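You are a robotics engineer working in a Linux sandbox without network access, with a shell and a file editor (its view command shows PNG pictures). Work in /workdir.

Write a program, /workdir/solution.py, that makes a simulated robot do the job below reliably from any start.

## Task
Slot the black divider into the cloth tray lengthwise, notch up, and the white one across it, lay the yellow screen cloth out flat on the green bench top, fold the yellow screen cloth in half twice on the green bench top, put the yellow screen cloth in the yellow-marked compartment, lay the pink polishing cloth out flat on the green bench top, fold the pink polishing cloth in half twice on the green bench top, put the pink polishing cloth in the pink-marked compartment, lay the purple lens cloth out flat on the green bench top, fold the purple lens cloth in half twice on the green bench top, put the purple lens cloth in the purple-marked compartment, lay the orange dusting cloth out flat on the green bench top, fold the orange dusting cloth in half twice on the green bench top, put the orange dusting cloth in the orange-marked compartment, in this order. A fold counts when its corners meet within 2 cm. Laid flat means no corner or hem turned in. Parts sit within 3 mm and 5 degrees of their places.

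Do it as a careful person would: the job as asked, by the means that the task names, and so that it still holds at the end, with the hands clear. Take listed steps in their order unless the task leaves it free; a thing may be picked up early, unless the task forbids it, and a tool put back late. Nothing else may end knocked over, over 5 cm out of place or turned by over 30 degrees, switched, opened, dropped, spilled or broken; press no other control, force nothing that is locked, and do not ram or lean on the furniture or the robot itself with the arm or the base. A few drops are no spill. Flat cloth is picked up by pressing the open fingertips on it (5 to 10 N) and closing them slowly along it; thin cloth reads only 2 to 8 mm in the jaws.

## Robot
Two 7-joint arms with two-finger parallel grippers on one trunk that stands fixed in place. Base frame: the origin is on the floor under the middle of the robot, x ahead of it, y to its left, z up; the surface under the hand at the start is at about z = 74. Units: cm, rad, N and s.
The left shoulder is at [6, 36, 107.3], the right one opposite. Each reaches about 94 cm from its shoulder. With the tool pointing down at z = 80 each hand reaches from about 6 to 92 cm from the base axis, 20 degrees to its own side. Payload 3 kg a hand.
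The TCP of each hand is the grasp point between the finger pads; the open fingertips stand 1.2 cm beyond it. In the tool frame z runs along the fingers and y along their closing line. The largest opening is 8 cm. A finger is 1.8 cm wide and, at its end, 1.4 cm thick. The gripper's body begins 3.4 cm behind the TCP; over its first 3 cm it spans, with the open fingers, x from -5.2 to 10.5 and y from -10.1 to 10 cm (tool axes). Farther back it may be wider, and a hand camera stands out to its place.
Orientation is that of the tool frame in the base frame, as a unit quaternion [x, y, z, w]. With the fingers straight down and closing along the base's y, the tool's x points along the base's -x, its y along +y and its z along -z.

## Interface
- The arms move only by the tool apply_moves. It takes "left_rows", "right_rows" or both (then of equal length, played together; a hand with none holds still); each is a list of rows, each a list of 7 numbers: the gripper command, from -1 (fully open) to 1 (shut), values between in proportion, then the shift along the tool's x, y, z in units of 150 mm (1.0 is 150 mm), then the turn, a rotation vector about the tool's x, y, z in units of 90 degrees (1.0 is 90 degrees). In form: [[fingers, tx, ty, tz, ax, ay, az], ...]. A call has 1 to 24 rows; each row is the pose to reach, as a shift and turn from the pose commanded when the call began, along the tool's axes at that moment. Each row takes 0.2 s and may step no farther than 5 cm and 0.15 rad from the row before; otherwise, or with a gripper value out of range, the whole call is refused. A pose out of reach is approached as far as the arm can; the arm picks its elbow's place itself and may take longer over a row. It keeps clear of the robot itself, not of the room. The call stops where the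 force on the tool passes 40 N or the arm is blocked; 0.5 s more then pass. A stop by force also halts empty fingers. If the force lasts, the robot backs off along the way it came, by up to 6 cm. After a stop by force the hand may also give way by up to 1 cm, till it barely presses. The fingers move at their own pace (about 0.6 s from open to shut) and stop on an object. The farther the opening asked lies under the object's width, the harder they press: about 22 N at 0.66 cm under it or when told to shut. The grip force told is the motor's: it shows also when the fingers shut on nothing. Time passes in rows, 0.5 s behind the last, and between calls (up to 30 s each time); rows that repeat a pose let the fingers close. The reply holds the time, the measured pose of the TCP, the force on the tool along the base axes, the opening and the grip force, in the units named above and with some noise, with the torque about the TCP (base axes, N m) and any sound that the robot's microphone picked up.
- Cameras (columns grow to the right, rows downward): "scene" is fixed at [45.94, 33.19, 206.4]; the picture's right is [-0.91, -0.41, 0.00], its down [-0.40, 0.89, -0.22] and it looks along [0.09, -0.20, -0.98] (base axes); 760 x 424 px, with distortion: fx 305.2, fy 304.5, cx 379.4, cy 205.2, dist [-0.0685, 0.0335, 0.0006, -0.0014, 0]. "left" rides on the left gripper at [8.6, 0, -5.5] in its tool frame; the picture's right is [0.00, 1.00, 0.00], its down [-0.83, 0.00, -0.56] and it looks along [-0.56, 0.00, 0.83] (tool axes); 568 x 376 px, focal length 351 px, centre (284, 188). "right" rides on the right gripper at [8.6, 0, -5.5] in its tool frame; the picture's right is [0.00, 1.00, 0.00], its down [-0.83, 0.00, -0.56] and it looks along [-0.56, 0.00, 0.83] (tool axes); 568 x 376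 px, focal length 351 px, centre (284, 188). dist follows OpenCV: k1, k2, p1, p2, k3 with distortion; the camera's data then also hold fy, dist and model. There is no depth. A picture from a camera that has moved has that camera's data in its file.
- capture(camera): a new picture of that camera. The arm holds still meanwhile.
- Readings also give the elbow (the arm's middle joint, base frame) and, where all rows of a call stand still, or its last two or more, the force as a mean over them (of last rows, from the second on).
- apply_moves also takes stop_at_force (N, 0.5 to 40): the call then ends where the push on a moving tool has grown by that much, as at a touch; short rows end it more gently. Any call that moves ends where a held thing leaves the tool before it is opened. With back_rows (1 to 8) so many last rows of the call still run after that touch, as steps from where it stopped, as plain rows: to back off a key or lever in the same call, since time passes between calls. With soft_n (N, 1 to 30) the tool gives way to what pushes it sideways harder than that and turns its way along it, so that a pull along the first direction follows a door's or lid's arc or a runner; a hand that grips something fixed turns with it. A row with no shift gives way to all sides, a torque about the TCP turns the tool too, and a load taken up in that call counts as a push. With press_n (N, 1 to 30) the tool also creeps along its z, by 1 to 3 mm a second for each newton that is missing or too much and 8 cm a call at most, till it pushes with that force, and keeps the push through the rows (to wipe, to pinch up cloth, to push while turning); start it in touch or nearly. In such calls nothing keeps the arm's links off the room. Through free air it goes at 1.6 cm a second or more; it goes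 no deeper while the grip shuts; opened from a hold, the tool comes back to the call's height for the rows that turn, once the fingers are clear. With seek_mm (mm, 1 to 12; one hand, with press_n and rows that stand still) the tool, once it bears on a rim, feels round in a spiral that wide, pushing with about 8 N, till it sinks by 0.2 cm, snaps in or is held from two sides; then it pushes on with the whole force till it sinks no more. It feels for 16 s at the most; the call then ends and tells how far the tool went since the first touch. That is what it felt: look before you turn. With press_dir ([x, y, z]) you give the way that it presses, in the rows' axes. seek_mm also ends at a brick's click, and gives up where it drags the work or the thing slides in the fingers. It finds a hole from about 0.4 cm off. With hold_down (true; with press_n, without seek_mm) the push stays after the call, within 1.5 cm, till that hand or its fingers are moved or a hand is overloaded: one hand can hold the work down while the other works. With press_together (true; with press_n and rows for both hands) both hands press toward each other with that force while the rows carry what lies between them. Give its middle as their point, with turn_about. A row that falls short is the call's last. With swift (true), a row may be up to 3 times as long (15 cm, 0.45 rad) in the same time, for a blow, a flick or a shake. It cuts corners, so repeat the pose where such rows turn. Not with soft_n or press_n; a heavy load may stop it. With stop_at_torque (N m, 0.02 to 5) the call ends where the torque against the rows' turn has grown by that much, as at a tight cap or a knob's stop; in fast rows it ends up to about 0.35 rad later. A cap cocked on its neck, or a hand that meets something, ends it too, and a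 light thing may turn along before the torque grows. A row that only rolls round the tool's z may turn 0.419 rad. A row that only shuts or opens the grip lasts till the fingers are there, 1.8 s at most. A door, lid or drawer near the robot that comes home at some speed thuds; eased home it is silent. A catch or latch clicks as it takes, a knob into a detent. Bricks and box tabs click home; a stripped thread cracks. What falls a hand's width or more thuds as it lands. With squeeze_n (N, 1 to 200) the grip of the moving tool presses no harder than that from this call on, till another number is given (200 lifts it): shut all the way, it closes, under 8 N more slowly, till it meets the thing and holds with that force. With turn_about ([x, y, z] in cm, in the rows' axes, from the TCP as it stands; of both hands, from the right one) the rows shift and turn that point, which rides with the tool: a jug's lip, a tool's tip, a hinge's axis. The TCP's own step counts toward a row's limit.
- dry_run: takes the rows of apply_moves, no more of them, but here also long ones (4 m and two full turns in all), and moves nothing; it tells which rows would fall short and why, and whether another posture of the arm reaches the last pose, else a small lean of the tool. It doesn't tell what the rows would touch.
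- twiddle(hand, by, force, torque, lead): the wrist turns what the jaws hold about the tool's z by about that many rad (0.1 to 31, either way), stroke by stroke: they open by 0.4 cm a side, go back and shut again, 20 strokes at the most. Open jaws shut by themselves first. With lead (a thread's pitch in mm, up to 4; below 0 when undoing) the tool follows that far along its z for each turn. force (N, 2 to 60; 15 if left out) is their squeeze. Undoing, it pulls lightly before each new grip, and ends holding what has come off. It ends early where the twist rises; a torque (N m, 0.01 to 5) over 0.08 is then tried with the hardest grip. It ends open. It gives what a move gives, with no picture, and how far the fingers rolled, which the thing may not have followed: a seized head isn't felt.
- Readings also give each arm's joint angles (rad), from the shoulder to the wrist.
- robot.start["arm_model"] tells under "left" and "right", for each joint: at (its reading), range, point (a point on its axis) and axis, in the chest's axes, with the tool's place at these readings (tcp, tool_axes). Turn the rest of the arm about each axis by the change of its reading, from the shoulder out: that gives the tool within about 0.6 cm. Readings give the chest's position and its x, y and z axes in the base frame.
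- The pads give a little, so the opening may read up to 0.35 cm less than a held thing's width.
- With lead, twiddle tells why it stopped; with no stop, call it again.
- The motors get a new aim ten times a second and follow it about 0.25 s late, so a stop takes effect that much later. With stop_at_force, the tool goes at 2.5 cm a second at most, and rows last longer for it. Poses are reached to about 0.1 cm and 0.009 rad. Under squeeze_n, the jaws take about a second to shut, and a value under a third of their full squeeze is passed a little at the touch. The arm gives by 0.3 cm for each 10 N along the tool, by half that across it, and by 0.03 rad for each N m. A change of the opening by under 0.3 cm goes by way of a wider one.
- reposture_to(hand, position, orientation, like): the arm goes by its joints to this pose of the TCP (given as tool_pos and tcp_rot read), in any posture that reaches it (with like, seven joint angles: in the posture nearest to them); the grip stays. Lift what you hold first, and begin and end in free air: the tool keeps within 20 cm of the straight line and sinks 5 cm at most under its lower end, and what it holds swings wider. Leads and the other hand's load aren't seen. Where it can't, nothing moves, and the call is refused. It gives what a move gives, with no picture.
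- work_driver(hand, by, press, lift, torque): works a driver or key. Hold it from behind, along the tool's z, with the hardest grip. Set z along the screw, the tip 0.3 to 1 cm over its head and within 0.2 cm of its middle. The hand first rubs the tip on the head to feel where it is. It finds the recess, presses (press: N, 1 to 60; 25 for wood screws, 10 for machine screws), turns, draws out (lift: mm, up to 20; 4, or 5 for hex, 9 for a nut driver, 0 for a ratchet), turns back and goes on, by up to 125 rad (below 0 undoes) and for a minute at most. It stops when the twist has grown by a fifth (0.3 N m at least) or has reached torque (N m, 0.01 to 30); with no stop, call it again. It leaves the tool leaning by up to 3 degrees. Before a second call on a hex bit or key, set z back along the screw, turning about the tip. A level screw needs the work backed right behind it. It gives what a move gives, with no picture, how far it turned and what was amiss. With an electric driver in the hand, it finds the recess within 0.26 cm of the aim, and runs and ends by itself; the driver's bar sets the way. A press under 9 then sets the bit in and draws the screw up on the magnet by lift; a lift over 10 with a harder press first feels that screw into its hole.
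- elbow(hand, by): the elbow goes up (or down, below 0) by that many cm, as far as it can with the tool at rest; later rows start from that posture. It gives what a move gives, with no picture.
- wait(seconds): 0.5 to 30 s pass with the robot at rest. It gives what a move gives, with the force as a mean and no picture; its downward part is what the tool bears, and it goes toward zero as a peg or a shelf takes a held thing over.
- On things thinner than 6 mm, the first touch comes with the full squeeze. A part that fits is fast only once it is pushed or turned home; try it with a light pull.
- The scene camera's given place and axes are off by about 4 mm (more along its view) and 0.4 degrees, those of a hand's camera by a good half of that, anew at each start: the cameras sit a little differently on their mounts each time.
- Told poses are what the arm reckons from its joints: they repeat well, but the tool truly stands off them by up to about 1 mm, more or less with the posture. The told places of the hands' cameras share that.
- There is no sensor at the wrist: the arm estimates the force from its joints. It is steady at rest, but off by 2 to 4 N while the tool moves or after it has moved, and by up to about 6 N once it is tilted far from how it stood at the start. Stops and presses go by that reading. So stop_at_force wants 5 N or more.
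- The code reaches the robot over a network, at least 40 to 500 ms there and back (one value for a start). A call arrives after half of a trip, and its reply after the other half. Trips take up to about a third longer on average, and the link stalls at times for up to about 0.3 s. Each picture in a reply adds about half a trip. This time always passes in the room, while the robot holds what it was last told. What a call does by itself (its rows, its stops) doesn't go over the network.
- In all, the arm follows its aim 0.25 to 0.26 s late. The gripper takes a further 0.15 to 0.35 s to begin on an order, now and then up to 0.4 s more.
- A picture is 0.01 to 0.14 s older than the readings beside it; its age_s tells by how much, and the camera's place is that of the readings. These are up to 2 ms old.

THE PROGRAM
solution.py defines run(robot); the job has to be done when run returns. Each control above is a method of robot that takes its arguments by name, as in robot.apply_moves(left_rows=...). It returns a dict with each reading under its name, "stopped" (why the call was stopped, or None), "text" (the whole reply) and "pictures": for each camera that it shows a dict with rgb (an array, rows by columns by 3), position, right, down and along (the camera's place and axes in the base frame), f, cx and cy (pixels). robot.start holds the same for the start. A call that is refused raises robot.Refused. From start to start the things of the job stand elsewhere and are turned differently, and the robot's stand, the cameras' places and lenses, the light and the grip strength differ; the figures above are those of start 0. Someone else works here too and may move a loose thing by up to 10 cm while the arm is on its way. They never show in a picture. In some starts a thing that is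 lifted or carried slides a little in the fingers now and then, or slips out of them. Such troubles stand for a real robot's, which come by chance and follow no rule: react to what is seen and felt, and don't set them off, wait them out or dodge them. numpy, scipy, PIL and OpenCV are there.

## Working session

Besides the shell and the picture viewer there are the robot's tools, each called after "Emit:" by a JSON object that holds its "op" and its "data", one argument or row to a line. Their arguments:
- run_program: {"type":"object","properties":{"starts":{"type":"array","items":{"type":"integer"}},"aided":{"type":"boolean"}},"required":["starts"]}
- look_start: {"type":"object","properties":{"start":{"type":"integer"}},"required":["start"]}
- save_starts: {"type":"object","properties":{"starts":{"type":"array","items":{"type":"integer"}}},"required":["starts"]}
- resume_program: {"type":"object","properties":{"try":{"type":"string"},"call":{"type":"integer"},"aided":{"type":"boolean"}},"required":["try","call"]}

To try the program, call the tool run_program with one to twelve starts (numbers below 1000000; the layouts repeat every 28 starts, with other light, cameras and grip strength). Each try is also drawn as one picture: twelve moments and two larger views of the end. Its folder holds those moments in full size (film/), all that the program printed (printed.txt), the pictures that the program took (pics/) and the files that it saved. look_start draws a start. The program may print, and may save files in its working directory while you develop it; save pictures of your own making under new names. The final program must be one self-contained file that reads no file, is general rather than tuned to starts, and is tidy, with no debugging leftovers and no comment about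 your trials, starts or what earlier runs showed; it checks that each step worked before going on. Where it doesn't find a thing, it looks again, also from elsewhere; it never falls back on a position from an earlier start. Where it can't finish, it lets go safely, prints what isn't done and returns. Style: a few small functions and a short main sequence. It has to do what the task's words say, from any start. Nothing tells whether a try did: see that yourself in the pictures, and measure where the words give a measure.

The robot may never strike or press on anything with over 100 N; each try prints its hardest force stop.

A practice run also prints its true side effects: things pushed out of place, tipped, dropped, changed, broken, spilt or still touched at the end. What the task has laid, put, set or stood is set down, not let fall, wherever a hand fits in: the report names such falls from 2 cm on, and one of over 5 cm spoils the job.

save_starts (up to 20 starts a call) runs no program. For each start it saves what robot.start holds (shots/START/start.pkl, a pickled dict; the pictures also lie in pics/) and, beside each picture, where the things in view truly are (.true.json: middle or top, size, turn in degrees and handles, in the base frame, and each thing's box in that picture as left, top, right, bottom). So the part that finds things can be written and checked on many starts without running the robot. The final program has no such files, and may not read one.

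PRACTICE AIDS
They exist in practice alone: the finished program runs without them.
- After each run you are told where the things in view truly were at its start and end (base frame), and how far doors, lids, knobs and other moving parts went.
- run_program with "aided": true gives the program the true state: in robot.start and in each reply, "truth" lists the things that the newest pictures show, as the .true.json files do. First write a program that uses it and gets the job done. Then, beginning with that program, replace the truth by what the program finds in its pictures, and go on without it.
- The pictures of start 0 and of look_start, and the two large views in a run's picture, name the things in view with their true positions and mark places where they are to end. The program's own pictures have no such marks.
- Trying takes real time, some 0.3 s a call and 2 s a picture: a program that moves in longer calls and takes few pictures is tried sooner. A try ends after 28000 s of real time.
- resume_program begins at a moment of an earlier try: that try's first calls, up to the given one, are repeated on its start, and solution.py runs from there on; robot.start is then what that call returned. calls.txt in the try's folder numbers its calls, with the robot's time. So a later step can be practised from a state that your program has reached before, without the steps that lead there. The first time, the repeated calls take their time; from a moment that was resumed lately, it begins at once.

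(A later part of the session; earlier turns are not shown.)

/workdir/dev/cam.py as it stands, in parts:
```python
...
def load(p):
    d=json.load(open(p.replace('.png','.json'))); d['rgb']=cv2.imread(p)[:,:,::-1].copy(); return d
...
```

View /workdir/view/a.png

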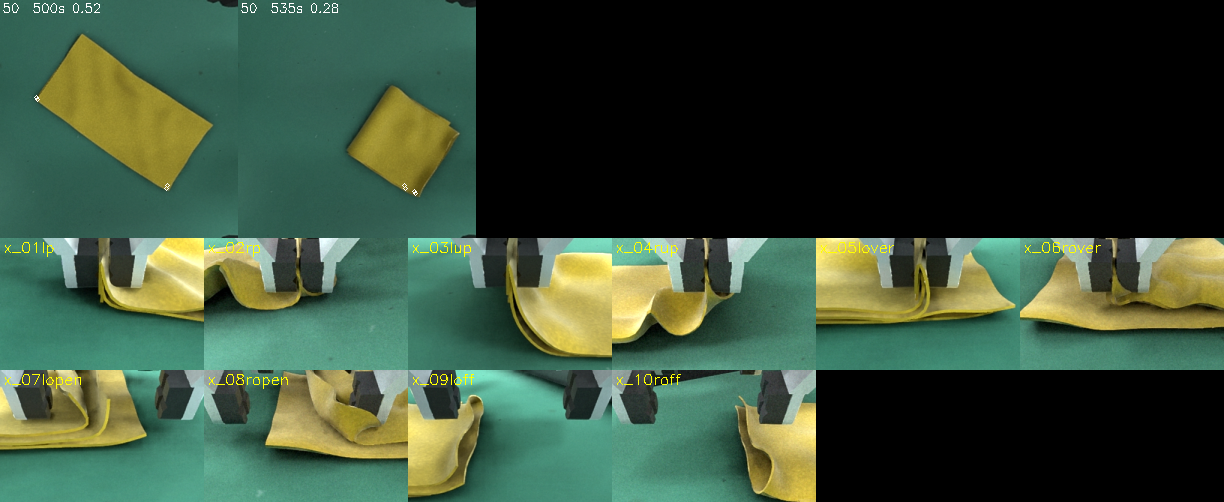

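```bash
cd /workdir
python3 - <<'P'
import json,glob,numpy as np
rows=[]
for s in range(28):
    T={}
    for f in glob.glob(f'/workdir/shots/{s}/pics/*.true.json'):
        d=json.load(open(f)); d=d if isinstance(d,list) else d.get('things',d)
        for t in d: T[t['name']]=t
    if s==0: print(T['divider stand'],T['orange dusting cloth'].keys())
    ty=T['cloth tray']['centre'][1]; st=T['divider stand']; a=np.radians(st['yaw']); sz=st['size']
    R=np.array([[np.cos(a),np.sin(a)],[-np.sin(a),np.cos(a)]])
    C=np.array([[i*sz[0]/2,j*sz[1]/2] for i in(-1,1) for j in(-1,1)])@R+st['centre'][:2]-[0,ty]
    n=C[np.argsort(C[:,1])[2:]]; n=n[n[:,0].argmin()]
    lo=lambda k:(np.array(T[k]['corners']+T[k]['own_corners'])[:,:2]-[0,ty]).min(0)
    rows.append([ty,*n,*lo('orange dusting cloth'),lo('purple lens cloth')[1],lo('pink polishing cloth')[1],lo('yellow screen cloth')[1]])
rows=np.array(rows); print('ty standx standy ox oy purple pink yellow'); print(rows.min(0).round(1)); print(np.median(rows,0).round(1)); print(rows.max(0).round(1)); print(np.sort(rows[:,1]).round(0)); print(np.sort(rows[:,0]))
P
cat dev/mock.py dev/kin.py /tmp/t1.py
```

```text
{'name': 'divider stand', 'centre': [70.3, -9.3, 75.0], 'size': [22.0, 9.0, 2.0], 'yaw': -82.0, 'tilt': 0, 'foot_top_z': [74.0, 76.0], 'box': [0, 196, 207, 270]} dict_keys(['name', 'centre', 'corners', 'top_z', 'own_corners', 'lies_open', 'box'])
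ty standx standy ox oy purple pink yellow
[-41.   63.8  30.9  50.3  42.4  63.3  75.9  47.1]
[-31.   66.3  38.1  55.7  48.6  68.8  75.9  47.1]
[-21.   70.   47.2  62.3  52.8  79.8  75.9  47.1]
[64. 64. 64. 64. 64. 65. 65. 65. 65. 66. 66. 66. 66. 66. 66. 67. 67. 67.
 67. 67. 68. 68. 68. 69. 69. 69. 70. 70.]
[-41. -41. -41. -41. -31. -31. -31. -31. -31. -31. -31. -31. -31. -31.
 -31. -31. -31. -31. -31. -31. -31. -31. -26. -26. -26. -26. -21. -21.]
"""Kinematic stand-in: checks row limits, reach and Python errors of the motion routines."""
import sys,pickle,os; sys.path.insert(0,'/workdir/dev')
import kin, cam
import numpy as np
from scipy.spatial.transform import Rotation as Rot
class Mock:
    class Refused(Exception): pass
    def __init__(s):
        s.start=pickle.load(open('/workdir/shots/0/start.pkl','rb')); s.s={k:v for k,v in s.start.items() if k!='pictures'}; s.s['text']=''; s.pics=[]
    def apply_moves(s,**k):
        st=dict(s.s)
        for h in ('left','right'):
            rows=k.get(h+'_rows')
            if rows is None: continue
            assert 1<=len(rows)<=24; n=len(rows)
            p0=np.array(st[h+'_tool_pos']); R0=Rot.from_quat(st[h+'_tcp_rot']).as_matrix(); p,R=p0,R0; q=st[h+'_joint angles']; worst=0
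            for r in rows:
                assert np.isfinite(r).all()
                p2=p0+R0@np.array(r[1:4])*15; R2=R0@Rot.from_rotvec(np.array(r[4:])*np.pi/2).as_matrix()
                assert np.linalg.norm(p2-p)<5 and Rot.from_matrix(R.T@R2).magnitude()<0.15,(p2-p,Rot.from_matrix(R.T@R2).magnitude())
                p,R=p2,R2; q,e=kin.ik(h,q,p,R); worst=max(worst,e)
            if worst>0.3: print('  short',h,round(worst,1),p,q,[f.function for f in __import__('inspect').stack()[4:6]])
            st[h+'_tool_pos']=p; st[h+'_tcp_rot']=Rot.from_matrix(R).as_quat(); st[h+'_joint angles']=q; st[h+'_width']=max(0.2,4*(1-rows[-1][0]))
        st['t']=round(st['t']+0.2*n+0.8,1); st['stopped']=None; s.s=st; return st
    def capture(s,camera): return {'pictures':{camera:s.pics.pop(0) if s.pics else s.start['pictures'][camera]}}
os.chdir('/tmp'); exec(open('/workdir/solution.py').read())
import numpy as np, pickle
from scipy.spatial.transform import Rotation as Rot
M=pickle.load(open('/workdir/shots/0/start.pkl','rb'))['arm_model']
DOWN=np.diag([-1.,1,-1])
def tool(yaw=0.0, pitch=0.0, roll=0.0): return Rot.from_euler('ZYX', [yaw, -pitch, roll], degrees=True).as_matrix() @ DOWN
def fk(h,q):
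    m=M[h]; R=np.eye(3); t=np.array([0,0,107.3]); P=[];A=[]
    for i in range(7):
        p=np.array(m['point'][i]); a=np.array(m['axis'][i]); a/=np.linalg.norm(a)
        P.append(R@p+t); A.append(R@a)
        Q=Rot.from_rotvec(a*(q[i]-m['at'][i])).as_matrix(); t=t+R@(p-Q@p); R=R@Q
    return R@m['tcp']+t, R@np.array(m['tool_axes']).T, np.array(P), np.array(A)
def ik(h,q,p,R,it=30):
    q=np.array(q,float); lim=np.array(M[h]['range'])
    for _ in range(it):
        x,Q,P,A=fk(h,q); e=np.r_[(p-x)/100,Rot.from_matrix(R@Q.T).as_rotvec()*0.3]
        if np.abs(e).max()<2e-4: break
        J=np.vstack([np.cross(A,x-P).T/100,A.T*0.3])
        free=np.ones(7)
        for _ in range(3):
            Jf=J*free; dq=Jf.T@np.linalg.solve(Jf@Jf.T+1e-4*np.eye(6),e)
            bad=((q<=lim[:,0]+1e-6)&(dq<0))|((q>=lim[:,1]-1e-6)&(dq>0))
            if not bad.any(): break
            free[bad]=0
        q=np.clip(q+dq*min(1,0.2/np.abs(dq).max()),lim[:,0],lim[:,1])
    return q,np.abs(e).max()*100
def track(h,q,p,R):
    x,Q,_,_=fk(h,q); rv=Rot.from_matrix(R@Q.T).as_rotvec(); p=np.array(p,float)
    n=int(max(np.linalg.norm(p-x)/3,np.linalg.norm(rv)/0.1))+1
    for a in np.arange(1,n+1)/n: q,e=ik(h,q,x+a*(p-x),Rot.from_rotvec(a*rv).as_matrix()@Q)
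    return q,e
exec(open('/workdir/dev/mock.py').read())
H=[e for s in (1,3,17) for e in pickle.load(open(f'/workdir/runs/012_start{s}/hang.pkl','rb'))]
shapes=[]
for e in H:
    sh=np.mgrid[-13:13:0.3,-13:13:0.3,-36:-4:0.3].reshape(3,-1).T; g=np.r_[HANG_AXIS,HANG_Z]
    miss=[]
    for i,turn in ((1,-60),(2,-30),(4,30),(6,90)):
        p=e['views'][i]['pic']; m=cv2.drawContours(np.zeros((376,568),np.uint8),[max(contours(tint_mask(p,'yellow',True)),key=cv2.contourArea)],0,1,-1); hanging_mask(p,'yellow')
        miss.append(beside(p,m,g+turned(sh,-SIDE[e['holder']]*turn)))
    a,b=np.sort(miss,0).swapaxes(0,1); miss=np.maximum(a[-2],b[-1])
    mg=miss[np.argmin(sh[:,2]+3*miss)]+.3; sh=sh[miss<mg]
    c=e['views'][3]['corners']-g; print(round(mg,2),c[c[:,2].argmin()],corner_hold(sh)[0],hem_holds(sh,mg)); shapes.append((sh,mg))
for s in (1,3,17):
    e=pickle.load(open(f'/workdir/runs/012_start{s}/rec.pkl','rb'))[0]; o=see_cloth(e['pic'],'yellow'); print([c[0] for c in see_corners(o)],free_hem(o),see_rectangle(o).ravel(),misshape(o,24,24))
def box(x0,x1,y0,y1):
    c=np.array([[x0,y0],[x1,y0],[x1,y1],[x0,y1],[x0,y0]]); return np.float32(np.vstack([np.linspace(c[i],c[i+1],100) for i in range(4)]))
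real_shape=hanging_shape
for off in (-10,10):
    print('off',off); rig=Rig(Mock()); tray=np.array([45,-31.+off]); work=tray+[3,44]; y=work[1]
    for h in SIDE: calibrate(rig,h,tray)
    overview_=overview
    def fake(rig,work,near): overview_(rig,work,near); return {'orange':box(55,75,y,y+20),'pink':box(30,48,y+29,y+49)}
    overview=fake
    put_aside(rig,'orange',work,work+[32,21])
    for h in ['right']+['left']*(off>0):
        look_at(rig,h,(68,-6),-13); take_divider(rig,h,np.array([72,off-3.]),85); look_at(rig,h,tray); insert_divider(rig,h,tray,0); press_home(rig,h)
    t=rig.state['t']; pick_up(rig,'pink',work); overview=overview_
    seq=[shapes[0],shapes[1]] if off<0 else [shapes[0],shapes[0],shapes[4]]
    hanging_mask=lambda p,c: np.ones((376,568),np.uint8); beside=lambda p,m,x: np.array([10.*(x[:,2]<HANG_Z+seq[0][0][:,2].min())]*2)
    hanging_shape=lambda *a: (real_shape(*a),seq.pop(0))[1]
    open_in_air(rig,'pink',work); see_cloth=lambda *a: box(36,60,y-12,y+12)
    o=survey(rig,'pink',work); lay_by_hem(rig,free_hem(o),work); survey(rig,'pink',work); fold_first(rig,o); survey(rig,'pink',work); fold_second(rig,box(36,48,y-12,y+12)); survey(rig,'pink',work); stow(rig,box(36,48,y-12,y),tray-[8.7,8.2]); set_down(rig,work); print(rig.state['t']-t)
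```

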